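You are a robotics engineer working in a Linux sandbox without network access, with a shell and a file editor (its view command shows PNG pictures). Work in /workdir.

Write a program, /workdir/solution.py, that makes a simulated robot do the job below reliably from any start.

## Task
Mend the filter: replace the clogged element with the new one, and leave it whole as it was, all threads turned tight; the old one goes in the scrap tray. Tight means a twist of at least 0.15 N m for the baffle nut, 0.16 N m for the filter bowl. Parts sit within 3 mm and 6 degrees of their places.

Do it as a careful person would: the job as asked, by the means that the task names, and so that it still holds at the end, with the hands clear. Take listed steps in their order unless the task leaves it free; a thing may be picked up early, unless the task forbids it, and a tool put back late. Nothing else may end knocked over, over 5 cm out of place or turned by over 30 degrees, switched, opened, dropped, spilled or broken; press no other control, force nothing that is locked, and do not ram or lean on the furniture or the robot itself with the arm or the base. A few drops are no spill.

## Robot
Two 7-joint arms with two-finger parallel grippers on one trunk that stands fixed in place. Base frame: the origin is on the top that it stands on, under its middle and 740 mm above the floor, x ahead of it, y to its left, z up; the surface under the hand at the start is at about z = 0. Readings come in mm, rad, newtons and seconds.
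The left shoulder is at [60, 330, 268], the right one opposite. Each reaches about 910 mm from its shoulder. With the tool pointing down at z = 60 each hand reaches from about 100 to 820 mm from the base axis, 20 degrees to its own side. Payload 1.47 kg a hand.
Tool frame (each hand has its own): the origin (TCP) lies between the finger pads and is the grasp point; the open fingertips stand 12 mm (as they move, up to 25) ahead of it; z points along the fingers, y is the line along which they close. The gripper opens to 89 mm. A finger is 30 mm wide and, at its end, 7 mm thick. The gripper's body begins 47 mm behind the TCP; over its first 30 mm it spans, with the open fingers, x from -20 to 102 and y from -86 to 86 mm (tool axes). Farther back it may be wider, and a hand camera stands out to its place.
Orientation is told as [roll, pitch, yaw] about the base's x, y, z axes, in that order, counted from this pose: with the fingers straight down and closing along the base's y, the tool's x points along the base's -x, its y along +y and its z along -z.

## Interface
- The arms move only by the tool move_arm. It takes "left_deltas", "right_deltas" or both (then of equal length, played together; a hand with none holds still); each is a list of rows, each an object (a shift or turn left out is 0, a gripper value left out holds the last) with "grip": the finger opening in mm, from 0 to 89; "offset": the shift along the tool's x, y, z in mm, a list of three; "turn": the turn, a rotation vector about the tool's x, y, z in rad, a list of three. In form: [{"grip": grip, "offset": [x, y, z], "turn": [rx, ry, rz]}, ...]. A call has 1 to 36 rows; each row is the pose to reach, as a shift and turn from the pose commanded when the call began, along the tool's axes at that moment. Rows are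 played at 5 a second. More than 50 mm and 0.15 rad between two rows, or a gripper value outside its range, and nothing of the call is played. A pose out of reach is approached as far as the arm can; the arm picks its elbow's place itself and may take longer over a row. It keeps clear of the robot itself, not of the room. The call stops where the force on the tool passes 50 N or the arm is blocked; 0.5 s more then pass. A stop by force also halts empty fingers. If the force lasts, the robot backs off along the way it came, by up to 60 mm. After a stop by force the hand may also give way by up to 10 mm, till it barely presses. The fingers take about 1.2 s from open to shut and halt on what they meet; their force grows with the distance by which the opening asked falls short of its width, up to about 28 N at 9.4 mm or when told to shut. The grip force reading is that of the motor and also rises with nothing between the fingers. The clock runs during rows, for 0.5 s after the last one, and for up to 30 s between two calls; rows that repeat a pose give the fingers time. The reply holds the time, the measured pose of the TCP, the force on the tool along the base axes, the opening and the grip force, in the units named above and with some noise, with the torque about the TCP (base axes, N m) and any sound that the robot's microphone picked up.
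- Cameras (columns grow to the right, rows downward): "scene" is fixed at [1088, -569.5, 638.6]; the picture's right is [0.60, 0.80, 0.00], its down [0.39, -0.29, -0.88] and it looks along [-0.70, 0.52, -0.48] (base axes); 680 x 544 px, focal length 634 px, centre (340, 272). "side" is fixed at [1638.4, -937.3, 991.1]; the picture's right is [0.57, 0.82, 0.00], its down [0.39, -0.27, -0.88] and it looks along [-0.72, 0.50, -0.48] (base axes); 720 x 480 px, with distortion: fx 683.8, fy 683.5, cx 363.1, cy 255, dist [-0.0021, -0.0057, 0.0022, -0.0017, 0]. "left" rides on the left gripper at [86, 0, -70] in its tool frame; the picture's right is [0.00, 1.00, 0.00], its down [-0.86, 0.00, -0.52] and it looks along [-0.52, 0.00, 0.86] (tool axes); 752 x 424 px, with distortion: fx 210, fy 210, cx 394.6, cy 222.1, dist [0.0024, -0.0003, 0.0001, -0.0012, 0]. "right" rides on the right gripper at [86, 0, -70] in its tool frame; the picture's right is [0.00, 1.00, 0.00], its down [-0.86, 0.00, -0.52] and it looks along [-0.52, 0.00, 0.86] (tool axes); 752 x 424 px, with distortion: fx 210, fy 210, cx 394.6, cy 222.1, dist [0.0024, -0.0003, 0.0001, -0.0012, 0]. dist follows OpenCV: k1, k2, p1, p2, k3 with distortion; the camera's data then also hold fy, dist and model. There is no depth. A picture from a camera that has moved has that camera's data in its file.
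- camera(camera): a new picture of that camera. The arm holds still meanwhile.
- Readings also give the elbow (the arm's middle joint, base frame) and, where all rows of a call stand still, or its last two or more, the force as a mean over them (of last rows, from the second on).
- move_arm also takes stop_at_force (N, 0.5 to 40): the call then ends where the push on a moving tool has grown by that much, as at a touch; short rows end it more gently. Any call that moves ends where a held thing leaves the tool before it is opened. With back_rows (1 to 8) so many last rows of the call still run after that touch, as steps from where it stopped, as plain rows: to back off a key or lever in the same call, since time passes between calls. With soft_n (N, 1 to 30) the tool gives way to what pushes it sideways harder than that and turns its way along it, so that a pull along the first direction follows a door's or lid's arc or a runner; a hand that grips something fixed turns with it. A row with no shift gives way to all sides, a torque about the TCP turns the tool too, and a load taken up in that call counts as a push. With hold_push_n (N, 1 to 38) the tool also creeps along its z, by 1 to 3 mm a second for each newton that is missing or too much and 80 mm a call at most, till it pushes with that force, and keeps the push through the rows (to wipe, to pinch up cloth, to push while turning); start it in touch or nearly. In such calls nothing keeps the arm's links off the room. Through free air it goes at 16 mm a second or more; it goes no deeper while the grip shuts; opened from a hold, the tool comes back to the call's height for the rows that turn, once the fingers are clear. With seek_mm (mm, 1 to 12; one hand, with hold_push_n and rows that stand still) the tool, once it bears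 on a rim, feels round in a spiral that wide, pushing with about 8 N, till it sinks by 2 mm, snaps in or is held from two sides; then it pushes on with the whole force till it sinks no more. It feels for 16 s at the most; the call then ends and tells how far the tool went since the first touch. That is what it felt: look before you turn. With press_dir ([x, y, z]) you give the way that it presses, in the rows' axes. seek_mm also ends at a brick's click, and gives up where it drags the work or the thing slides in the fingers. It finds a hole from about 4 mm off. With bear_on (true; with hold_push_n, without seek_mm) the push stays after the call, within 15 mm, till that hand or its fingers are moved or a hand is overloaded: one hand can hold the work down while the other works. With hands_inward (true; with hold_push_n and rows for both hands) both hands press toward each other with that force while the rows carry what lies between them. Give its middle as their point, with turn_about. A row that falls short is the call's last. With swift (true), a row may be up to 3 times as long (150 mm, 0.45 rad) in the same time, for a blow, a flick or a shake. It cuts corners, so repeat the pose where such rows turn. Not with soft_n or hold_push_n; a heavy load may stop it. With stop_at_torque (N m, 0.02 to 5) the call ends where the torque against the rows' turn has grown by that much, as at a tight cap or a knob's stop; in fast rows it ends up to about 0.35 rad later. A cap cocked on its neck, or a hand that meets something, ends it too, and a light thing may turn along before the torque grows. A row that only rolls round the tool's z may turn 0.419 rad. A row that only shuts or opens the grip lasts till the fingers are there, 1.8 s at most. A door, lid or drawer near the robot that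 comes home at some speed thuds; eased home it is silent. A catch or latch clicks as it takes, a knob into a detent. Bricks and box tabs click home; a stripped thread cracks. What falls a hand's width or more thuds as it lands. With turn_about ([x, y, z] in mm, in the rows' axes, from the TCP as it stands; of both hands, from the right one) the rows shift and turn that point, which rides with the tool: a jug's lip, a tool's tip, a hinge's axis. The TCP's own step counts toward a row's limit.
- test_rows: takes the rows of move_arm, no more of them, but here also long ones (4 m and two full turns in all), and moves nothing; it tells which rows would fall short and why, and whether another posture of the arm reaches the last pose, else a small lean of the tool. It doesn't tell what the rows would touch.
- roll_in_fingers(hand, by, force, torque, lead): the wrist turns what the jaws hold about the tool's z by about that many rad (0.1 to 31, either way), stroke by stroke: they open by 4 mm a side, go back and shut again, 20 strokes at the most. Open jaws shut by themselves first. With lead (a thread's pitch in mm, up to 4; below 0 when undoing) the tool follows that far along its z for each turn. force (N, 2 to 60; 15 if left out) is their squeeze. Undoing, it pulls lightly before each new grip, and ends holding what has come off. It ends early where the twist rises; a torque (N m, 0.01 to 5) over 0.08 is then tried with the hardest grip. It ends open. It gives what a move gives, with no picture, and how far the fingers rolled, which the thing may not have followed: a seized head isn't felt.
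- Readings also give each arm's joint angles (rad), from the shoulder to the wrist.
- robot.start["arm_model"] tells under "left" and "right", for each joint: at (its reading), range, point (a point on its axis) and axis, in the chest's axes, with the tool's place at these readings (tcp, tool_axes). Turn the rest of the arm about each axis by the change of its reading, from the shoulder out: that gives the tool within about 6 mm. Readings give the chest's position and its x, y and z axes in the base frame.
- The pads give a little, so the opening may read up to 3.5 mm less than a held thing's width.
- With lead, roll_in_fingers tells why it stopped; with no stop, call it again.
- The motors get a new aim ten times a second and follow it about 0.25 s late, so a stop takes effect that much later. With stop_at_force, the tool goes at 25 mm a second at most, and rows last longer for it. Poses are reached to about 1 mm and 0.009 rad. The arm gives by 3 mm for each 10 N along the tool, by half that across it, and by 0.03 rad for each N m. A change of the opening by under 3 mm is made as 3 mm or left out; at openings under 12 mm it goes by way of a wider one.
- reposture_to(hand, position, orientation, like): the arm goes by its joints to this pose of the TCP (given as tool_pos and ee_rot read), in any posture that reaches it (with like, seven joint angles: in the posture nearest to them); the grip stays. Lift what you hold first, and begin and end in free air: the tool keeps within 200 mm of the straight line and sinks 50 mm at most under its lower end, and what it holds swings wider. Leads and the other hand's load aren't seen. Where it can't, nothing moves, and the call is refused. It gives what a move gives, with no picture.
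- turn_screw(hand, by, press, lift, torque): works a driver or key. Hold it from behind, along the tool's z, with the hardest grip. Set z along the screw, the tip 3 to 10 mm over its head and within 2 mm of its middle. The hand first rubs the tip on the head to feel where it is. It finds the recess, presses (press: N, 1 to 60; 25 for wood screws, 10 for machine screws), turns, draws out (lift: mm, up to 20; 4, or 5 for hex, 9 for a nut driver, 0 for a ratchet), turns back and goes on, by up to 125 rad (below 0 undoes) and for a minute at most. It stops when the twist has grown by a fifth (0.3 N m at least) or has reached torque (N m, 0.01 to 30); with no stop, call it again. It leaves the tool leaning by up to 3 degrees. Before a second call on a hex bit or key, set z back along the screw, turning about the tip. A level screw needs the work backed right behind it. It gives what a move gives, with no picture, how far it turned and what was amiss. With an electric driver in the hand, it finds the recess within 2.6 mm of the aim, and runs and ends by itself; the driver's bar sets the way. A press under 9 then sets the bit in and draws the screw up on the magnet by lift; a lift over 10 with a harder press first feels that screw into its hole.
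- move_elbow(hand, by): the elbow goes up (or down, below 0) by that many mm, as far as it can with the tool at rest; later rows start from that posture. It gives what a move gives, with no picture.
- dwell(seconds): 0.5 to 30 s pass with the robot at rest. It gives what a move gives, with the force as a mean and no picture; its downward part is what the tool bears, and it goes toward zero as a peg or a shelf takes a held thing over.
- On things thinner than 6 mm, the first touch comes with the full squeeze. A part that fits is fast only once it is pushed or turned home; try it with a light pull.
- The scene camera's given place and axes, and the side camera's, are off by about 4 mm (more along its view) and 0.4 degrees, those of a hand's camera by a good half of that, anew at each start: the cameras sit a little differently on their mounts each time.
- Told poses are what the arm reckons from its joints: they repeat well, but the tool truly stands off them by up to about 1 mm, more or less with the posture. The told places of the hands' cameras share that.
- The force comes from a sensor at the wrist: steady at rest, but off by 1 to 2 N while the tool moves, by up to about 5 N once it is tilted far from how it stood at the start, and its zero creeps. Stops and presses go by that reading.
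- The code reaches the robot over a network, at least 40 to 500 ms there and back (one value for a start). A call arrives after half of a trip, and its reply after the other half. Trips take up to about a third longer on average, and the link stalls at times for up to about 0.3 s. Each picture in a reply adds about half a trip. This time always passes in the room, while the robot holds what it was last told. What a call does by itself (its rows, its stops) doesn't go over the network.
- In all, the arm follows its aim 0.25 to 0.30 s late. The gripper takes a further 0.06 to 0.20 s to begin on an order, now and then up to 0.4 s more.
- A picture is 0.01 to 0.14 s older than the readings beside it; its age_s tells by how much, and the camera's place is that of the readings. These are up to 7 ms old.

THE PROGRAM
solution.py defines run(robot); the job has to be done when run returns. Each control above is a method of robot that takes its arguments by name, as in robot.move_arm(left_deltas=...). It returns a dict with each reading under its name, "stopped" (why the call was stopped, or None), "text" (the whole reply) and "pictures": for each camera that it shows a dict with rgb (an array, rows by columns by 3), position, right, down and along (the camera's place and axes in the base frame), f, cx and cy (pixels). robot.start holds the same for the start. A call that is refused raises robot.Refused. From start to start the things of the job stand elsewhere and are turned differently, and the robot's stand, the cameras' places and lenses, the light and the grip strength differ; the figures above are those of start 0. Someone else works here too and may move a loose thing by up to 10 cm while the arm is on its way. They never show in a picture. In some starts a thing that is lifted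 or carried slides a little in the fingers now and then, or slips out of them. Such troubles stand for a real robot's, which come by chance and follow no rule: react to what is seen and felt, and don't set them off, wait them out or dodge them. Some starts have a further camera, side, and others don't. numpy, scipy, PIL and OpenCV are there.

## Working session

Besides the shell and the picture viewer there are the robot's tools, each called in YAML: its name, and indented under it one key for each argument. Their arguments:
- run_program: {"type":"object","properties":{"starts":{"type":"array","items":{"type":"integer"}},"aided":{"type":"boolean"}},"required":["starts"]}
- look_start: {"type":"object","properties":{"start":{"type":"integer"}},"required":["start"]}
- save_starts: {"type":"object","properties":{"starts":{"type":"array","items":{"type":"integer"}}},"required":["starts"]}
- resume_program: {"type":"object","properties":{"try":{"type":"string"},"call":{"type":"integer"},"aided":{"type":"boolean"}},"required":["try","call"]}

Start 0 reads:
time_s: 0.0
left_tool_pos: [376.4, 107.3, 339.2]
left_ee_rot: [0.0, 0.0, 0.0]
left_force: [0.0, 0.0, 0.0]
left_wrist_torque: [0.0, 0.0, 0.0]
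left_width: 88.7
left_grip_force: 0.0
left_joint angles: [0.876, -0.319, -0.22, 2.039, -0.068, 1.415, -2.464]
left_elbow: [41.1, 371.1, 561.9]
right_tool_pos: [351.3, -172.7, 357.7]
right_ee_rot: [0.0, -0.002, 0.0]
right_force: [0.0, 0.0, 0.0]
right_wrist_torque: [0.0, 0.0, 0.0]
right_width: 88.7
right_grip_force: 0.0
right_joint angles: [1.066, -0.552, -0.41, 2.128, -0.211, 1.529, -2.421]
right_elbow: [23.9, -439.2, 543.1]
chest position: [-0.0, 0.1, 268.2]
chest axes: [[1.0, 0.0, 0.0], [0.0, 1.0, 0.0], [0.0, 0.0, 1.0]]
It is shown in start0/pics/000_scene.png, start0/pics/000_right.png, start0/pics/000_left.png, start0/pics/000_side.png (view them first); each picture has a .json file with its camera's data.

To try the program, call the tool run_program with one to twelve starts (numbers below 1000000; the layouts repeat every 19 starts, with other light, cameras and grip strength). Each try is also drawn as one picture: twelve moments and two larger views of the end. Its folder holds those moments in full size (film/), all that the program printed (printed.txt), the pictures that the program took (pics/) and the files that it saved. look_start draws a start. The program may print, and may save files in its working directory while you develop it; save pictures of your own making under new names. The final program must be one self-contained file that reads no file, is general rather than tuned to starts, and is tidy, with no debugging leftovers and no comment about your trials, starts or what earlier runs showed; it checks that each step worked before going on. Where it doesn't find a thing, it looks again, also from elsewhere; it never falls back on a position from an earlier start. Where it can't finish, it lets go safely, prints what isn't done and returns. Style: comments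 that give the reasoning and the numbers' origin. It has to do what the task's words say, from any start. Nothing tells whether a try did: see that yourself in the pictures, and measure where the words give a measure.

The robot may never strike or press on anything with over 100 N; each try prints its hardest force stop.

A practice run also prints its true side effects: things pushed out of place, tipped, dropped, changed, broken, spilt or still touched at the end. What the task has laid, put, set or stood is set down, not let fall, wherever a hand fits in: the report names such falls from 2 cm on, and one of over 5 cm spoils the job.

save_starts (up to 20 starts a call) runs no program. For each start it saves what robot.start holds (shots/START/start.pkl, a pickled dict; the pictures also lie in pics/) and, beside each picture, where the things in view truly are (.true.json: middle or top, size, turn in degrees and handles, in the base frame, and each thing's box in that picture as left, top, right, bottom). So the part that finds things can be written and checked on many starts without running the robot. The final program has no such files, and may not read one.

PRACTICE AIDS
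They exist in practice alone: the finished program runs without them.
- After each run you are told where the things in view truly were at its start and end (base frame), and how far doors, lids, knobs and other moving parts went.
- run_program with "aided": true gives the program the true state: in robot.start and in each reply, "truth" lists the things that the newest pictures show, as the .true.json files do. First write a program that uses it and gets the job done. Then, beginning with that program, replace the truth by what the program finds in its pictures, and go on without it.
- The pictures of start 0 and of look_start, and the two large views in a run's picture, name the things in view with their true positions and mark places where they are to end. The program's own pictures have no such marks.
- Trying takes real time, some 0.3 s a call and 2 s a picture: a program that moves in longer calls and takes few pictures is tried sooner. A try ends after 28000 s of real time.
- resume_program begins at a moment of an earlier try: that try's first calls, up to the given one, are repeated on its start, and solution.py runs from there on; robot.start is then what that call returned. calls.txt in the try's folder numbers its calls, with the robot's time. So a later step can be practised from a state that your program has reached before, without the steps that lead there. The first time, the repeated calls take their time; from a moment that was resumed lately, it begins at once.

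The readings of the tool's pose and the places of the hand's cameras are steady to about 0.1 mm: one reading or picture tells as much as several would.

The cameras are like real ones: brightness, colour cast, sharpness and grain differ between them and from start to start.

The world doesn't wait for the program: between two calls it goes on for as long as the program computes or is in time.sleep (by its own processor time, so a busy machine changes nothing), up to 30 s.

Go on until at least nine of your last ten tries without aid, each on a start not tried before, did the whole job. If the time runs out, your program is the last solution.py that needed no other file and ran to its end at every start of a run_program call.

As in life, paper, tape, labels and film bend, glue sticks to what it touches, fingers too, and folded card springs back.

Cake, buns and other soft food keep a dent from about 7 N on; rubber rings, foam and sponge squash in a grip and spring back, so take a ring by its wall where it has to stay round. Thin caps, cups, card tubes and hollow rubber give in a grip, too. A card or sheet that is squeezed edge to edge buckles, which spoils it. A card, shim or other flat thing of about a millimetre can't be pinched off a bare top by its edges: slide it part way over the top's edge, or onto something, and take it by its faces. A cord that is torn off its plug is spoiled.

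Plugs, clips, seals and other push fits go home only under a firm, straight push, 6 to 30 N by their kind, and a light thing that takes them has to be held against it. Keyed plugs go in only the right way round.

```bash
cd /workdir; ls -laR . | head -50; nproc; free -g; python3 -c "import cv2, scipy, numpy; print(cv2.__version__, scipy.__version__, numpy.__version__)"; python3 --version; pip list 2>/dev/null
```

```text
.:
total 16
drwxr-xr-x  4 agent agent 4096 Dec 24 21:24 .
drwxr-xr-x 22 root  root  4096 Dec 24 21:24 ..
drwxr-xr-x  2 agent agent 4096 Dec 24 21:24 pics
drwxr-xr-x  3 agent agent 4096 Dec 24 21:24 start0

./pics:
total 8
drwxr-xr-x 2 agent agent 4096 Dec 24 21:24 .
drwxr-xr-x 4 agent agent 4096 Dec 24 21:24 ..

./start0:
total 12
drwxr-xr-x 3 agent agent 4096 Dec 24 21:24 .
drwxr-xr-x 4 agent agent 4096 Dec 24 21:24 ..
drwxr-xr-x 2 agent agent 4096 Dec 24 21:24 pics

./start0/pics:
total 1712
drwxr-xr-x 2 agent agent   4096 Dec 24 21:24 .
drwxr-xr-x 3 agent agent   4096 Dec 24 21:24 ..
-rw-r--r-- 1 agent agent    272 Jan  1  1970 000_left.json
-rw-r--r-- 1 agent agent 368662 Jan  1  1970 000_left.png
-rw-r--r-- 1 agent agent    272 Jan  1  1970 000_right.json
-rw-r--r-- 1 agent agent 444380 Jan  1  1970 000_right.png
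-rw-r--r-- 1 agent agent    195 Jan  1  1970 000_scene.json
-rw-r--r-- 1 agent agent 440012 Jan  1  1970 000_scene.png
-rw-r--r-- 1 agent agent    275 Jan  1  1970 000_side.json
-rw-r--r-- 1 agent agent 463245 Jan  1  1970 000_side.png
2
               total        used        free      shared  buff/cache   available
Mem:               3           0           3           0           0           3
Swap:              0           0           0
4.12.0 1.16.1 2.3.5
Python 3.13.15
```

View /workdir/start0/pics/000_scene.png

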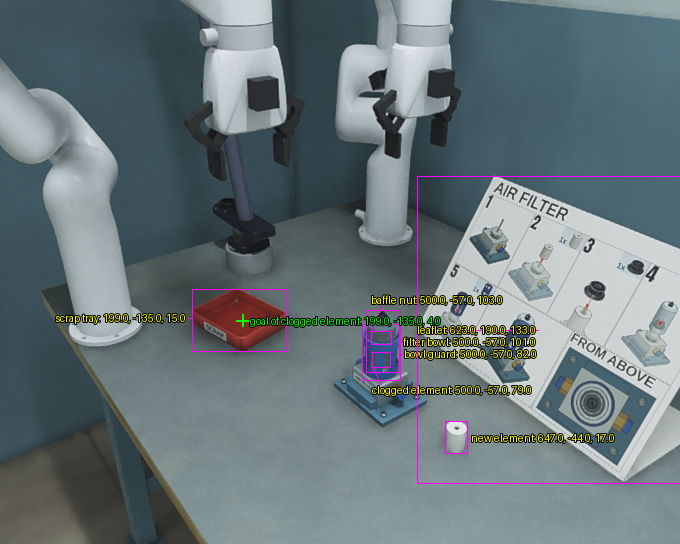

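View /workdir/start0/pics/000_right.png

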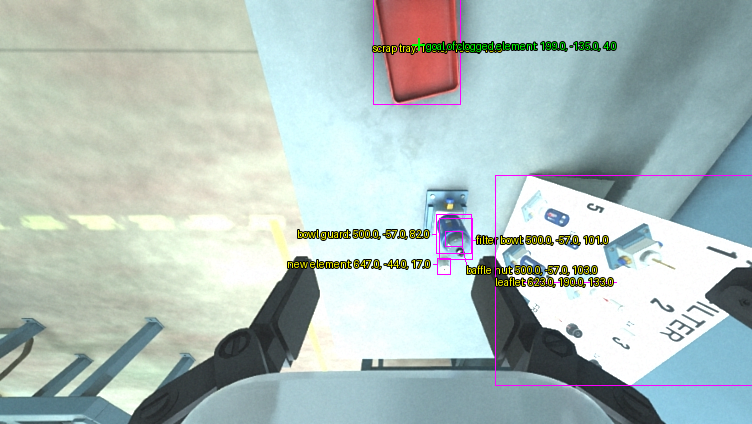

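View /workdir/start0/pics/000_left.png

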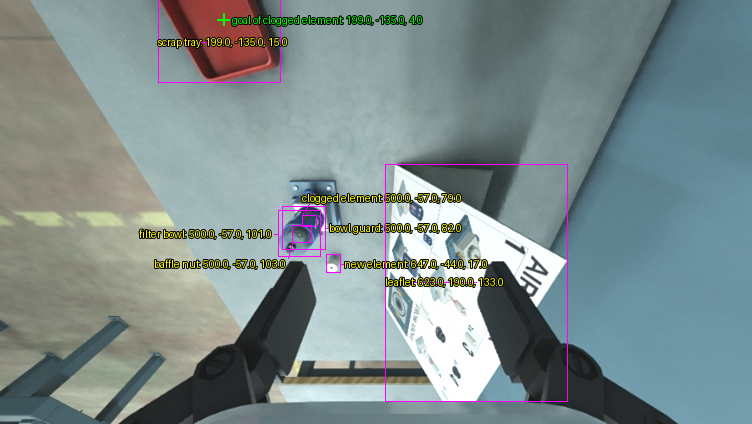

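View /workdir/start0/pics/000_side.png

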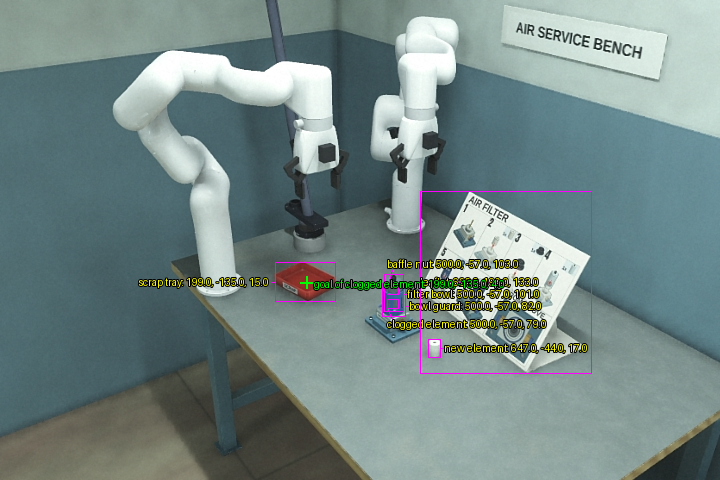

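save_starts:
  starts: [0,1,2,3,4,5,6,7,8,9,10,11,12,13,14,15,16,17,18]

```text
shots/0: start.pkl, pics/000_scene.true.json, pics/000_right.true.json, pics/000_left.true.json, pics/000_side.true.json
shots/1: start.pkl, pics/000_scene.true.json, pics/000_right.true.json, pics/000_left.true.json, pics/000_side.true.json
shots/2: start.pkl, pics/000_scene.true.json, pics/000_right.true.json, pics/000_left.true.json, pics/000_side.true.json
shots/3: start.pkl, pics/000_scene.true.json, pics/000_right.true.json, pics/000_left.true.json, pics/000_side.true.json
shots/4: start.pkl, pics/000_scene.true.json, pics/000_right.true.json, pics/000_left.true.json, pics/000_side.true.json
shots/5: start.pkl, pics/000_scene.true.json, pics/000_right.true.json, pics/000_left.true.json, pics/000_side.true.json
shots/6: start.pkl, pics/000_scene.true.json, pics/000_right.true.json, pics/000_left.true.json, pics/000_side.true.json
shots/7: start.pkl, pics/000_scene.true.json, pics/000_right.true.json, pics/000_left.true.json, pics/000_side.true.json
shots/8: start.pkl, pics/000_scene.true.json, pics/000_right.true.json, pics/000_left.true.json, pics/000_side.true.json
shots/9: start.pkl, pics/000_scene.true.json, pics/000_right.true.json, pics/000_left.true.json, pics/000_side.true.json
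shots/10: start.pkl, pics/000_scene.true.json, pics/000_right.true.json, pics/000_left.true.json, pics/000_side.true.json
shots/11: start.pkl, pics/000_scene.true.json, pics/000_right.true.json, pics/000_left.true.json, pics/000_side.true.json
shots/12: start.pkl, pics/000_scene.true.json, pics/000_right.true.json, pics/000_left.true.json, pics/000_side.true.json
shots/13: start.pkl, pics/000_scene.true.json, pics/000_right.true.json, pics/000_left.true.json, pics/000_side.true.json
shots/14: start.pkl, pics/000_scene.true.json, pics/000_right.true.json, pics/000_left.true.json, pics/000_side.true.json
shots/15: start.pkl, pics/000_scene.true.json, pics/000_right.true.json, pics/000_left.true.json, pics/000_side.true.json
shots/16: start.pkl, pics/000_scene.true.json, pics/000_right.true.json, pics/000_left.true.json, pics/000_side.true.json
shots/17: start.pkl, pics/000_scene.true.json, pics/000_right.true.json, pics/000_left.true.json, pics/000_side.true.json
shots/18: start.pkl, pics/000_scene.true.json, pics/000_right.true.json, pics/000_left.true.json, pics/000_side.true.json
```

```bash
cd /workdir; cat start0/pics/*.json; ls -R shots | head -40; cat shots/0/pics/*scene.true.json
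```

```text
{"position": [289.9, 107.2, 409.8], "right": [0.0007, 1.0, -0.0015], "down": [0.8548, 0.0002, 0.5188], "along": [0.5188, -0.0017, -0.8548], "f": 210.0, "cx": 394.6, "cy": 222.1, "fy": 210.0, "dist": [0.0024, -0.0003, 0.0001, -0.0012, 0], "model": "radial", "age_s": 0.121}{"position": [265.6, -173.4, 427.7], "right": [-0.0002, 1.0, -0.0001], "down": [0.8543, 0.0002, 0.5198], "along": [0.5198, 0.0001, -0.8543], "f": 210.0, "cx": 394.6, "cy": 222.1, "fy": 210.0, "dist": [0.0024, -0.0003, 0.0001, -0.0012, 0], "model": "radial", "age_s": 0.11}{"position": [1088.0, -569.5, 638.6], "right": [0.5955, 0.8034, 0.0], "down": [0.3859, -0.286, -0.8771], "along": [-0.7046, 0.5223, -0.4803], "f": 634.2, "cx": 340.0, "cy": 272.0, "age_s": 0.102}{"position": [1638.4, -937.3, 991.1], "right": [0.5695, 0.822, 0.0], "down": [0.3944, -0.2733, -0.8774], "along": [-0.7212, 0.4997, -0.4798], "f": 683.8, "cx": 363.1, "cy": 255.0, "fy": 683.5, "dist": [-0.0021, -0.0057, 0.0022, -0.0017, 0], "model": "radial", "age_s": 0.106}shots:
0
1
10
11
12
13
14
15
16
17
18
2
3
4
5
6
7
8
9

shots/0:
pics
start.pkl

shots/0/pics:
000_left.json
000_left.png
000_left.true.json
000_right.json
000_right.png
000_right.true.json
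000_scene.json
000_scene.png
000_scene.true.json
000_side.json
000_side.png
000_side.true.json

shots/1:
{"time_s": 0.0, "things": [{"name": "new element", "centre": [647.0, -44.0, 17.0], "size": [27.0, 26.0, 34.0], "yaw": 54.0, "tilt": 0, "foot_top_z": [0.0, 34.0], "box": [445, 421, 467, 453]}, {"name": "baffle nut", "centre": [500.0, -57.0, 103.0], "size": [33.0, 31.0, 14.0], "yaw": 0.0, "tilt": 0, "foot_top_z": [96.0, 110.0], "box": [371, 331, 391, 344]}, {"name": "filter bowl", "centre": [500.0, -57.0, 101.0], "size": [47.0, 46.0, 102.0], "yaw": 0.0, "tilt": 0, "foot_top_z": [50.0, 152.0], "box": [366, 310, 399, 372]}, {"name": "bowl guard", "centre": [500.0, -57.0, 82.0], "size": [54.0, 54.0, 64.0], "yaw": 0.0, "tilt": 0, "foot_top_z": [50.0, 114.0], "box": [362, 324, 400, 380]}, {"name": "clogged element", "centre": [500.0, -57.0, 79.0], "size": [27.0, 26.0, 34.0], "yaw": 0.0, "tilt": 0, "foot_top_z": [62.0, 96.0], "box": [372, 352, 390, 367]}, {"name": "filter scrap", "top": [199.0, -135.0, 4.0], "size": [134.0, 104.0], "yaw": 12.0}, {"name": "leaflet", "centre": [623.0, 190.0, 133.0], "size": [420.0, 193.0, 265.0], "yaw": -4.0, "tilt": 0, "foot_top_z": [0.0, 265.0], "box": [417, 176, 680, 483]}, {"name": "scrap tray", "centre": [199.0, -135.0, 15.0], "size": [140.0, 110.0, 30.0], "yaw": 12.0, "tilt": 0, "foot_top_z": [0.0, 30.0], "box": [192, 289, 286, 351]}]}
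```

```bash
cd /workdir; mkdir -p dev; cat > dev/show.py <<'E'
import pickle, json, numpy as np
np.set_printoptions(suppress=True, precision=3, linewidth=200)
s=pickle.load(open('shots/0/start.pkl','rb'))
for k,v in s.items():
    if k=='pictures':
        for c,p in v.items(): print(c,{a:(b if a!='rgb' else (b.shape,b.dtype)) for a,b in p.items()})
    else: print(k,v)
for i in range(19):
    s=pickle.load(open(f'shots/{i}/start.pkl','rb'))
    t=json.load(open(f'shots/{i}/pics/000_scene.true.json'))['things']
    print(i, list(s['pictures']), s['left_tool_pos'], s['right_tool_pos'], s['pictures']['scene']['position'])
    for x in t: print('    ',x['name'],x.get('centre',x.get('top')),x['size'],x['yaw'],x.get('foot_top_z'))
E
python3 dev/show.py
```

```text
stopped None
text time_s: 0.0
left_tool_pos: [376.4, 107.3, 339.2]
left_ee_rot: [0.0, 0.0, 0.0]
left_force: [0.0, 0.0, 0.0]
left_wrist_torque: [0.0, 0.0, 0.0]
left_width: 88.7
left_grip_force: 0.0
left_joint angles: [0.876, -0.319, -0.22, 2.039, -0.068, 1.415, -2.464]
left_elbow: [41.1, 371.1, 561.9]
right_tool_pos: [351.3, -172.7, 357.7]
right_ee_rot: [0.0, -0.002, 0.0]
right_force: [0.0, 0.0, 0.0]
right_wrist_torque: [0.0, 0.0, 0.0]
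right_width: 88.7
right_grip_force: 0.0
right_joint angles: [1.066, -0.552, -0.41, 2.128, -0.211, 1.529, -2.421]
right_elbow: [23.9, -439.2, 543.1]
chest position: [-0.0, 0.1, 268.2]
chest axes: [[1.0, 0.0, 0.0], [0.0, 1.0, 0.0], [0.0, 0.0, 1.0]]
time_s 0.0
left_tool_pos [376.4, 107.3, 339.2]
left_ee_rot [0.0, 0.0, 0.0]
left_force [0.0, 0.0, 0.0]
left_wrist_torque [0.0, 0.0, 0.0]
left_width 88.7
left_grip_force 0.0
left_joint angles [0.876, -0.319, -0.22, 2.039, -0.068, 1.415, -2.464]
left_elbow [41.1, 371.1, 561.9]
right_tool_pos [351.3, -172.7, 357.7]
right_ee_rot [0.0, -0.002, 0.0]
right_force [0.0, 0.0, 0.0]
right_wrist_torque [0.0, 0.0, 0.0]
right_width 88.7
right_grip_force 0.0
right_joint angles [1.066, -0.552, -0.41, 2.128, -0.211, 1.529, -2.421]
right_elbow [23.9, -439.2, 543.1]
chest position [-0.0, 0.1, 268.2]
chest axes [[1.0, 0.0, 0.0], [0.0, 1.0, 0.0], [0.0, 0.0, 1.0]]
scene {'position': array([1088. , -569.5,  638.6]), 'right': array([0.596, 0.803, 0.   ]), 'down': array([ 0.386, -0.286, -0.877]), 'along': array([-0.705,  0.522, -0.48 ]), 'f': 634.2, 'cx': 340.0, 'cy': 272.0, 'age_s': 0.102, 'rgb': ((544, 680, 3), dtype('uint8'))}
right {'position': array([ 265.6, -173.4,  427.7]), 'right': array([-0.,  1., -0.]), 'down': array([0.854, 0.   , 0.52 ]), 'along': array([ 0.52 ,  0.   , -0.854]), 'f': 210.0, 'cx': 394.6, 'cy': 222.1, 'fy': 210.0, 'dist': array([ 0.002, -0.   ,  0.   , -0.001,  0.   ]), 'model': 'radial', 'age_s': 0.11, 'rgb': ((424, 752, 3), dtype('uint8'))}
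left {'position': array([289.9, 107.2, 409.8]), 'right': array([ 0.001,  1.   , -0.002]), 'down': array([0.855, 0.   , 0.519]), 'along': array([ 0.519, -0.002, -0.855]), 'f': 210.0, 'cx': 394.6, 'cy': 222.1, 'fy': 210.0, 'dist': array([ 0.002, -0.   ,  0.   , -0.001,  0.   ]), 'model': 'radial', 'age_s': 0.121, 'rgb': ((424, 752, 3), dtype('uint8'))}
side {'position': array([1638.4, -937.3,  991.1]), 'right': array([0.57 , 0.822, 0.   ]), 'down': array([ 0.394, -0.273, -0.877]), 'along': array([-0.721,  0.5  , -0.48 ]), 'f': 683.8, 'cx': 363.1, 'cy': 255.0, 'fy': 683.5, 'dist': array([-0.002, -0.006,  0.002, -0.002,  0.   ]), 'model': 'radial', 'age_s': 0.106, 'rgb': ((480, 720, 3), dtype('uint8'))}
arm_model {'left': {'at': [0.87598, -0.31974, -0.21921, 2.03837, -0.06894, 1.41546, -2.46406], 'range': [[-3.05433, 3.05433], [-2.02458, 2.05949], [-3.05433, 3.05433], [-0.05236, 3.15905], [-3.05433, 3.05433], [-1.65806, 3.10669], [-3.05433, 3.05433]], 'point': [[60.0, 330.0, 0.0], [60.0, 330.0, 0.0], [1.0, 400.8, 278.2], [40.9, 370.7, 294.3], [317.1, 155.1, 317.9], [317.1, 155.1, 317.9], [376.3, 107.3, 221.0]], 'axis': [[0.0, 0.0, -1.0], [0.7682, 0.6403, 0.0], [0.2013, -0.2415, -0.9493], [0.6176, 0.7835, -0.0684], [-0.7694, 0.6199, 0.154], [0.6274, 0.7787, -0.0004], [-0.0003, 0.0007, 1.0]], 'slides': [False, False, False, False, False, False, False], 'tcp': [376.4, 107.2, 71.2], 'tool_axes': [[-1.0, 0.0007, -0.0003], [0.0007, 1.0, -0.0007], [0.0003, -0.0007, -1.0]]}, 'right': {'at': [1.06622, -0.55187, -0.4098, 2.12686, -0.21084, 1.52838, -2.42112], 'range': [[-3.05433, 3.05433], [-2.02458, 2.05949], [-3.05433, 3.05433], [-0.05236, 3.15905], [-3.05433, 3.05433], [-1.65806, 3.10669], [-3.05433, 3.05433]], 'point': [[60.0, -330.0, 0.0], [60.0, -330.0, 0.0], [-14.3, -464.5, 249.5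], [23.9, -438.7, 274.8], [294.0, -223.0, 336.5], [294.0, -223.0, 336.5], [351.2, -172.7, 239.6]], 'axis': [[0.0, 0.0, 1.0], [-0.8754, 0.4834, 0.0], [-0.2534, -0.4589, 0.8516], [-0.6389, 0.7404, 0.2089], [0.7507, 0.6594, -0.041], [-0.6599, 0.7513, -0.0003], [0.0012, 0.0006, -1.0]], 'slides': [False, False, False, False, False, False, False], 'tcp': [351.4, -172.7, 89.8], 'tool_axes': [[-1.0, -0.0002, -0.0012], [-0.0002, 1.0, 0.0006], [0.0012, 0.0006, -1.0]]}}
0 ['scene', 'right', 'left', 'side'] [376.4, 107.3, 339.2] [351.3, -172.7, 357.7] [1088.  -569.5  638.6]
     new element [647.0, -44.0, 17.0] [27.0, 26.0, 34.0] 54.0 [0.0, 34.0]
     baffle nut [500.0, -57.0, 103.0] [33.0, 31.0, 14.0] 0.0 [96.0, 110.0]
     filter bowl [500.0, -57.0, 101.0] [47.0, 46.0, 102.0] 0.0 [50.0, 152.0]
     bowl guard [500.0, -57.0, 82.0] [54.0, 54.0, 64.0] 0.0 [50.0, 114.0]
     clogged element [500.0, -57.0, 79.0] [27.0, 26.0, 34.0] 0.0 [62.0, 96.0]
     filter scrap [199.0, -135.0, 4.0] [134.0, 104.0] 12.0 None
     leaflet [623.0, 190.0, 133.0] [420.0, 193.0, 265.0] -4.0 [0.0, 265.0]
     scrap tray [199.0, -135.0, 15.0] [140.0, 110.0, 30.0] 12.0 [0.0, 30.0]
1 ['scene', 'right', 'left', 'side'] [386.8, 63.2, 331.5] [338.2, -195.4, 364.1] [-298.   388.4  747.8]
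     new element [429.0, -139.0, 17.0] [27.0, 26.0, 34.0] 120.0 [0.0, 34.0]
     baffle nut [207.0, -76.0, 103.0] [33.0, 31.0, 14.0] -45.0 [96.0, 110.0]
     filter bowl [207.0, -76.0, 101.0] [47.0, 46.0, 102.0] -45.0 [50.0, 152.0]
     bowl guard [207.0, -76.0, 82.0] [54.0, 54.0, 64.0] -45.0 [50.0, 114.0]
     clogged element [207.0, -76.0, 79.0] [27.0, 26.0, 34.0] -45.0 [62.0, 96.0]
     filter scrap [85.0, 149.0, 4.0] [134.0, 104.0] -34.0 None
     leaflet [490.0, 75.0, 133.0] [420.0, 193.0, 265.0] -60.0 [0.0, 265.0]
2 ['scene', 'right', 'left', 'side'] [474.8, 339.5, 336.4] [380.5, -92.3, 382.7] [1287.4  644.8 1099.1]
     new element [496.0, 158.0, 17.0] [27.0, 26.0, 34.0] -33.0 [0.0, 34.0]
     baffle nut [600.0, 57.0, 103.0] [33.0, 31.0, 14.0] 180.0 [96.0, 110.0]
     filter bowl [600.0, 57.0, 101.0] [47.0, 46.0, 102.0] 180.0 [50.0, 152.0]
     bowl guard [600.0, 57.0, 82.0] [54.0, 54.0, 64.0] 180.0 [50.0, 114.0]
     clogged element [600.0, 57.0, 79.0] [27.0, 26.0, 34.0] 180.0 [62.0, 96.0]
     filter scrap [767.0, 48.0, 4.0] [134.0, 104.0] -174.0 None
3 ['scene', 'right', 'left', 'side'] [461.7, -23.6, 357.6] [397.1, -468.4, 427.2] [-817.6  -53.8  947.2]
     new element [369.0, -247.0, 17.0] [27.0, 26.0, 34.0] -152.0 [0.0, 34.0]
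     baffle nut [172.0, -182.0, 103.0] [33.0, 31.0, 14.0] -45.0 [96.0, 110.0]
     filter bowl [172.0, -182.0, 101.0] [47.0, 46.0, 102.0] -45.0 [50.0, 152.0]
     bowl guard [172.0, -182.0, 82.0] [54.0, 54.0, 64.0] -45.0 [50.0, 114.0]
     clogged element [172.0, -182.0, 79.0] [27.0, 26.0, 34.0] -45.0 [62.0, 96.0]
     filter scrap [108.0, 106.0, 4.0] [134.0, 104.0] -74.0 None
     leaflet [474.0, 41.0, 133.0] [420.0, 193.0, 265.0] -48.0 [0.0, 265.0]
4 ['scene', 'right', 'left', 'side'] [320.2, -13.3, 436.9] [342.9, -310.6, 393.4] [-177.1  306.8  806.8]
     new element [424.0, -161.0, 17.0] [27.0, 26.0, 34.0] 67.0 [0.0, 34.0]
     baffle nut [313.0, -182.0, 103.0] [33.0, 31.0, 14.0] -45.0 [96.0, 110.0]
     filter bowl [313.0, -182.0, 101.0] [47.0, 46.0, 102.0] -45.0 [50.0, 152.0]
     bowl guard [313.0, -182.0, 82.0] [54.0, 54.0, 64.0] -45.0 [50.0, 114.0]
     clogged element [313.0, -182.0, 79.0] [27.0, 26.0, 34.0] -45.0 [62.0, 96.0]
     filter scrap [154.0, 95.0, 4.0] [134.0, 104.0] -23.0 None
     leaflet [524.0, 116.0, 133.0] [420.0, 193.0, 265.0] -65.0 [0.0, 265.0]
5 ['scene', 'right', 'left', 'side'] [339.8, 194.8, 430.5] [359.9, -155.5, 373.4] [1180.2  373.7  846.1]
     new element [488.0, -53.0, 17.0] [27.0, 26.0, 34.0] -142.0 [0.0, 34.0]
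     baffle nut [600.0, 57.0, 103.0] [33.0, 31.0, 14.0] 180.0 [96.0, 110.0]
     filter bowl [600.0, 57.0, 101.0] [47.0, 46.0, 102.0] 180.0 [50.0, 152.0]
     bowl guard [600.0, 57.0, 82.0] [54.0, 54.0, 64.0] 180.0 [50.0, 114.0]
     clogged element [600.0, 57.0, 79.0] [27.0, 26.0, 34.0] 180.0 [62.0, 96.0]
     filter scrap [832.0, 154.0, 4.0] [134.0, 104.0] 147.0 None
6 ['scene', 'right', 'left', 'side'] [391.4, -8.1, 423.7] [351.5, -301.1, 356.6] [ -78.  -600.3  830.4]
     new element [128.0, -91.0, 17.0] [27.0, 26.0, 34.0] 119.0 [0.0, 34.0]
     baffle nut [193.0, -150.0, 103.0] [33.0, 31.0, 14.0] -90.0 [96.0, 110.0]
     filter bowl [193.0, -150.0, 101.0] [47.0, 46.0, 102.0] -90.0 [50.0, 152.0]
     bowl guard [193.0, -150.0, 82.0] [54.0, 54.0, 64.0] -90.0 [50.0, 114.0]
     clogged element [193.0, -150.0, 79.0] [27.0, 26.0, 34.0] -90.0 [62.0, 96.0]
     filter scrap [192.0, 142.0, 4.0] [134.0, 104.0] -113.0 None
     leaflet [590.0, -84.0, 133.0] [420.0, 193.0, 265.0] -80.0 [0.0, 265.0]
7 ['scene', 'right', 'left', 'side'] [389.5, -40.1, 333.0] [292.0, -260.8, 410.6] [-422.6   17.7  724.1]
     new element [514.0, -351.0, 17.0] [27.0, 26.0, 34.0] 170.0 [0.0, 34.0]
     baffle nut [278.0, -146.0, 103.0] [33.0, 31.0, 14.0] -45.0 [96.0, 110.0]
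     filter bowl [278.0, -146.0, 101.0] [47.0, 46.0, 102.0] -45.0 [50.0, 152.0]
     bowl guard [278.0, -146.0, 82.0] [54.0, 54.0, 64.0] -45.0 [50.0, 114.0]
     clogged element [278.0, -146.0, 79.0] [27.0, 26.0, 34.0] -45.0 [62.0, 96.0]
     filter scrap [180.0, 86.0, 4.0] [134.0, 104.0] -81.0 None
     leaflet [510.0, 89.0, 133.0] [420.0, 193.0, 265.0] -51.0 [0.0, 265.0]
     scrap tray [180.0, 86.0, 15.0] [140.0, 110.0, 30.0] -81.0 [0.0, 30.0]
8 ['scene', 'right', 'left', 'side'] [340.4, 194.1, 355.8] [374.9, -112.6, 421.0] [1537.9  680.6  881.2]
     new element [538.0, 174.0, 17.0] [27.0, 26.0, 34.0] -69.0 [0.0, 34.0]
     baffle nut [600.0, 57.0, 103.0] [33.0, 31.0, 14.0] 180.0 [96.0, 110.0]
     filter bowl [600.0, 57.0, 101.0] [47.0, 46.0, 102.0] 180.0 [50.0, 152.0]
     bowl guard [600.0, 57.0, 82.0] [54.0, 54.0, 64.0] 180.0 [50.0, 114.0]
     clogged element [600.0, 57.0, 79.0] [27.0, 26.0, 34.0] 180.0 [62.0, 96.0]
     filter scrap [870.0, -4.0, 4.0] [134.0, 104.0] -173.0 None
9 ['scene', 'right', 'left', 'side'] [353.6, 168.4, 423.5] [374.0, -118.9, 333.2] [1262.3  827.3  876.7]
     new element [618.0, -50.0, 17.0] [27.0, 26.0, 34.0] -48.0 [0.0, 34.0]
     baffle nut [600.0, 57.0, 103.0] [33.0, 31.0, 14.0] 180.0 [96.0, 110.0]
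     filter bowl [600.0, 57.0, 101.0] [47.0, 46.0, 102.0] 180.0 [50.0, 152.0]
     bowl guard [600.0, 57.0, 82.0] [54.0, 54.0, 64.0] 180.0 [50.0, 114.0]
     clogged element [600.0, 57.0, 79.0] [27.0, 26.0, 34.0] 180.0 [62.0, 96.0]
     filter scrap [783.0, 122.0, 4.0] [134.0, 104.0] 161.0 None
     leaflet [592.0, -322.0, 133.0] [420.0, 193.0, 265.0] -171.0 [0.0, 265.0]
10 ['scene', 'right', 'left', 'side'] [318.8, 30.0, 405.9] [335.5, -201.6, 388.1] [  721.8 -1337.   1180.6]
     new element [378.0, -82.0, 17.0] [27.0, 26.0, 34.0] 87.0 [0.0, 34.0]
     baffle nut [243.0, -111.0, 103.0] [33.0, 31.0, 14.0] -45.0 [96.0, 110.0]
     filter bowl [243.0, -111.0, 101.0] [47.0, 46.0, 102.0] -45.0 [50.0, 152.0]
     bowl guard [243.0, -111.0, 82.0] [54.0, 54.0, 64.0] -45.0 [50.0, 114.0]
     clogged element [243.0, -111.0, 79.0] [27.0, 26.0, 34.0] -45.0 [62.0, 96.0]
     filter scrap [137.0, 87.0, 4.0] [134.0, 104.0] -84.0 None
     leaflet [586.0, 61.0, 133.0] [420.0, 193.0, 265.0] -31.0 [0.0, 265.0]
     scrap tray [137.0, 87.0, 15.0] [140.0, 110.0, 30.0] -84.0 [0.0, 30.0]
11 ['scene', 'right', 'left', 'side'] [388.3, -52.5, 306.9] [384.2, -408.2, 412.5] [  610.4 -1125.9   780.5]
     new element [403.0, -256.0, 17.0] [27.0, 26.0, 34.0] 147.0 [0.0, 34.0]
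     baffle nut [313.0, -182.0, 103.0] [33.0, 31.0, 14.0] -45.0 [96.0, 110.0]
     filter bowl [313.0, -182.0, 101.0] [47.0, 46.0, 102.0] -45.0 [50.0, 152.0]
     bowl guard [313.0, -182.0, 82.0] [54.0, 54.0, 64.0] -45.0 [50.0, 114.0]
     clogged element [313.0, -182.0, 79.0] [27.0, 26.0, 34.0] -45.0 [62.0, 96.0]
     filter scrap [179.0, -48.0, 4.0] [134.0, 104.0] -19.0 None
     leaflet [540.0, -8.0, 133.0] [420.0, 193.0, 265.0] -48.0 [0.0, 265.0]
     scrap tray [179.0, -48.0, 15.0] [140.0, 110.0, 30.0] -19.0 [0.0, 30.0]
12 ['scene', 'right', 'left', 'side'] [455.8, 79.5, 376.6] [398.9, -233.2, 328.7] [ 983.  -230.2  904.9]
     new element [623.0, -99.0, 17.0] [27.0, 26.0, 34.0] -146.0 [0.0, 34.0]
     baffle nut [500.0, -57.0, 103.0] [33.0, 31.0, 14.0] 0.0 [96.0, 110.0]
     filter bowl [500.0, -57.0, 101.0] [47.0, 46.0, 102.0] 0.0 [50.0, 152.0]
     bowl guard [500.0, -57.0, 82.0] [54.0, 54.0, 64.0] 0.0 [50.0, 114.0]
     clogged element [500.0, -57.0, 79.0] [27.0, 26.0, 34.0] 0.0 [62.0, 96.0]
     filter scrap [206.0, -23.0, 4.0] [134.0, 104.0] -13.0 None
     leaflet [582.0, 218.0, 133.0] [420.0, 193.0, 265.0] 8.0 [0.0, 265.0]
     scrap tray [206.0, -23.0, 15.0] [140.0, 110.0, 30.0] -13.0 [0.0, 30.0]
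13 ['scene', 'right', 'left', 'side'] [315.4, -56.9, 396.9] [341.1, -500.5, 410.4] [  739. -1123.   892.]
     new element [457.0, -343.0, 17.0] [27.0, 26.0, 34.0] 13.0 [0.0, 34.0]
     baffle nut [207.0, -217.0, 103.0] [33.0, 31.0, 14.0] -45.0 [96.0, 110.0]
     filter bowl [207.0, -217.0, 101.0] [47.0, 46.0, 102.0] -45.0 [50.0, 152.0]
     bowl guard [207.0, -217.0, 82.0] [54.0, 54.0, 64.0] -45.0 [50.0, 114.0]
     clogged element [207.0, -217.0, 79.0] [27.0, 26.0, 34.0] -45.0 [62.0, 96.0]
     filter scrap [104.0, 102.0, 4.0] [134.0, 104.0] -67.0 None
     leaflet [511.0, -69.0, 133.0] [420.0, 193.0, 265.0] -32.0 [0.0, 265.0]
14 ['scene', 'right', 'left', 'side'] [390.4, 28.6, 331.5] [391.6, -401.4, 333.8] [  396.6 -1150.3   958.8]
     new element [425.0, -104.0, 17.0] [27.0, 26.0, 34.0] 89.0 [0.0, 34.0]
     baffle nut [313.0, -182.0, 103.0] [33.0, 31.0, 14.0] -45.0 [96.0, 110.0]
     filter bowl [313.0, -182.0, 101.0] [47.0, 46.0, 102.0] -45.0 [50.0, 152.0]
     bowl guard [313.0, -182.0, 82.0] [54.0, 54.0, 64.0] -45.0 [50.0, 114.0]
     clogged element [313.0, -182.0, 79.0] [27.0, 26.0, 34.0] -45.0 [62.0, 96.0]
     filter scrap [203.0, -32.0, 4.0] [134.0, 104.0] -60.0 None
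     leaflet [633.0, -49.0, 133.0] [420.0, 193.0, 265.0] -43.0 [0.0, 265.0]
     scrap tray [203.0, -32.0, 15.0] [140.0, 110.0, 30.0] -60.0 [0.0, 30.0]
15 ['scene', 'right', 'left', 'side'] [314.2, 233.2, 380.4] [383.4, -81.4, 411.2] [1548.4  420.7  949.8]
     new element [415.0, 123.0, 17.0] [27.0, 26.0, 34.0] -167.0 [0.0, 34.0]
     baffle nut [600.0, 57.0, 103.0] [33.0, 31.0, 14.0] 180.0 [96.0, 110.0]
     filter bowl [600.0, 57.0, 101.0] [47.0, 46.0, 102.0] 180.0 [50.0, 152.0]
     bowl guard [600.0, 57.0, 82.0] [54.0, 54.0, 64.0] 180.0 [50.0, 114.0]
     clogged element [600.0, 57.0, 79.0] [27.0, 26.0, 34.0] 180.0 [62.0, 96.0]
     filter scrap [866.0, 147.0, 4.0] [134.0, 104.0] 150.0 None
     leaflet [593.0, -217.0, 133.0] [420.0, 193.0, 265.0] 165.0 [0.0, 265.0]
16 ['scene', 'right', 'left', 'side'] [333.7, 204.9, 346.3] [375.2, -112.1, 429.1] [1213.5  565.5  664.4]
     new element [657.0, 134.0, 17.0] [27.0, 26.0, 34.0] -49.0 [0.0, 34.0]
     baffle nut [600.0, 57.0, 103.0] [33.0, 31.0, 14.0] 180.0 [96.0, 110.0]
     filter bowl [600.0, 57.0, 101.0] [47.0, 46.0, 102.0] 180.0 [50.0, 152.0]
     bowl guard [600.0, 57.0, 82.0] [54.0, 54.0, 64.0] 180.0 [50.0, 114.0]
     clogged element [600.0, 57.0, 79.0] [27.0, 26.0, 34.0] 180.0 [62.0, 96.0]
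     filter scrap [888.0, 127.0, 4.0] [134.0, 104.0] 147.0 None
17 ['scene', 'right', 'left', 'side'] [334.2, 204.0, 351.2] [373.4, -118.6, 356.3] [ 186.4 -669.4  648.4]
     new element [215.0, -222.0, 17.0] [27.0, 26.0, 34.0] 127.0 [0.0, 34.0]
     baffle nut [193.0, 50.0, 103.0] [33.0, 31.0, 14.0] -90.0 [96.0, 110.0]
     filter bowl [193.0, 50.0, 101.0] [47.0, 46.0, 102.0] -90.0 [50.0, 152.0]
     bowl guard [193.0, 50.0, 82.0] [54.0, 54.0, 64.0] -90.0 [50.0, 114.0]
     clogged element [193.0, 50.0, 79.0] [27.0, 26.0, 34.0] -90.0 [62.0, 96.0]
     filter scrap [217.0, 221.0, 4.0] [134.0, 104.0] -113.0 None
     leaflet [508.0, -39.0, 133.0] [420.0, 193.0, 265.0] -89.0 [0.0, 265.0]
     scrap tray [217.0, 221.0, 15.0] [140.0, 110.0, 30.0] -113.0 [0.0, 30.0]
18 ['scene', 'right', 'left', 'side'] [383.0, 82.2, 364.1] [394.9, -240.9, 344.9] [ -29.7 -451.9  931.6]
     new element [194.0, -278.0, 17.0] [27.0, 26.0, 34.0] -4.0 [0.0, 34.0]
     baffle nut [193.0, -50.0, 103.0] [33.0, 31.0, 14.0] -90.0 [96.0, 110.0]
     filter bowl [193.0, -50.0, 101.0] [47.0, 46.0, 102.0] -90.0 [50.0, 152.0]
     bowl guard [193.0, -50.0, 82.0] [54.0, 54.0, 64.0] -90.0 [50.0, 114.0]
     clogged element [193.0, -50.0, 79.0] [27.0, 26.0, 34.0] -90.0 [62.0, 96.0]
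     filter scrap [284.0, 227.0, 4.0] [134.0, 104.0] -55.0 None
     leaflet [501.0, -48.0, 133.0] [420.0, 193.0, 265.0] -93.0 [0.0, 265.0]
     scrap tray [284.0, 227.0, 15.0] [140.0, 110.0, 30.0] -55.0 [0.0, 30.0]
```

```bash
cd /workdir; python3 -c "
from PIL import Image
im=Image.open('shots/0/pics/000_scene.png')
im.crop((310,160,680,500)).resize((1480,1360),Image.LANCZOS).save('dev/a.png')
W=Image.new('RGB',(680*4,544*5))
for i in range(19):
    W.paste(Image.open(f'shots/{i}/pics/000_scene.png'),(i%4*680,i//4*544))
W.resize((2040,2040),Image.LANCZOS).save('dev/b.png')
"
```

```text
(no output)
```

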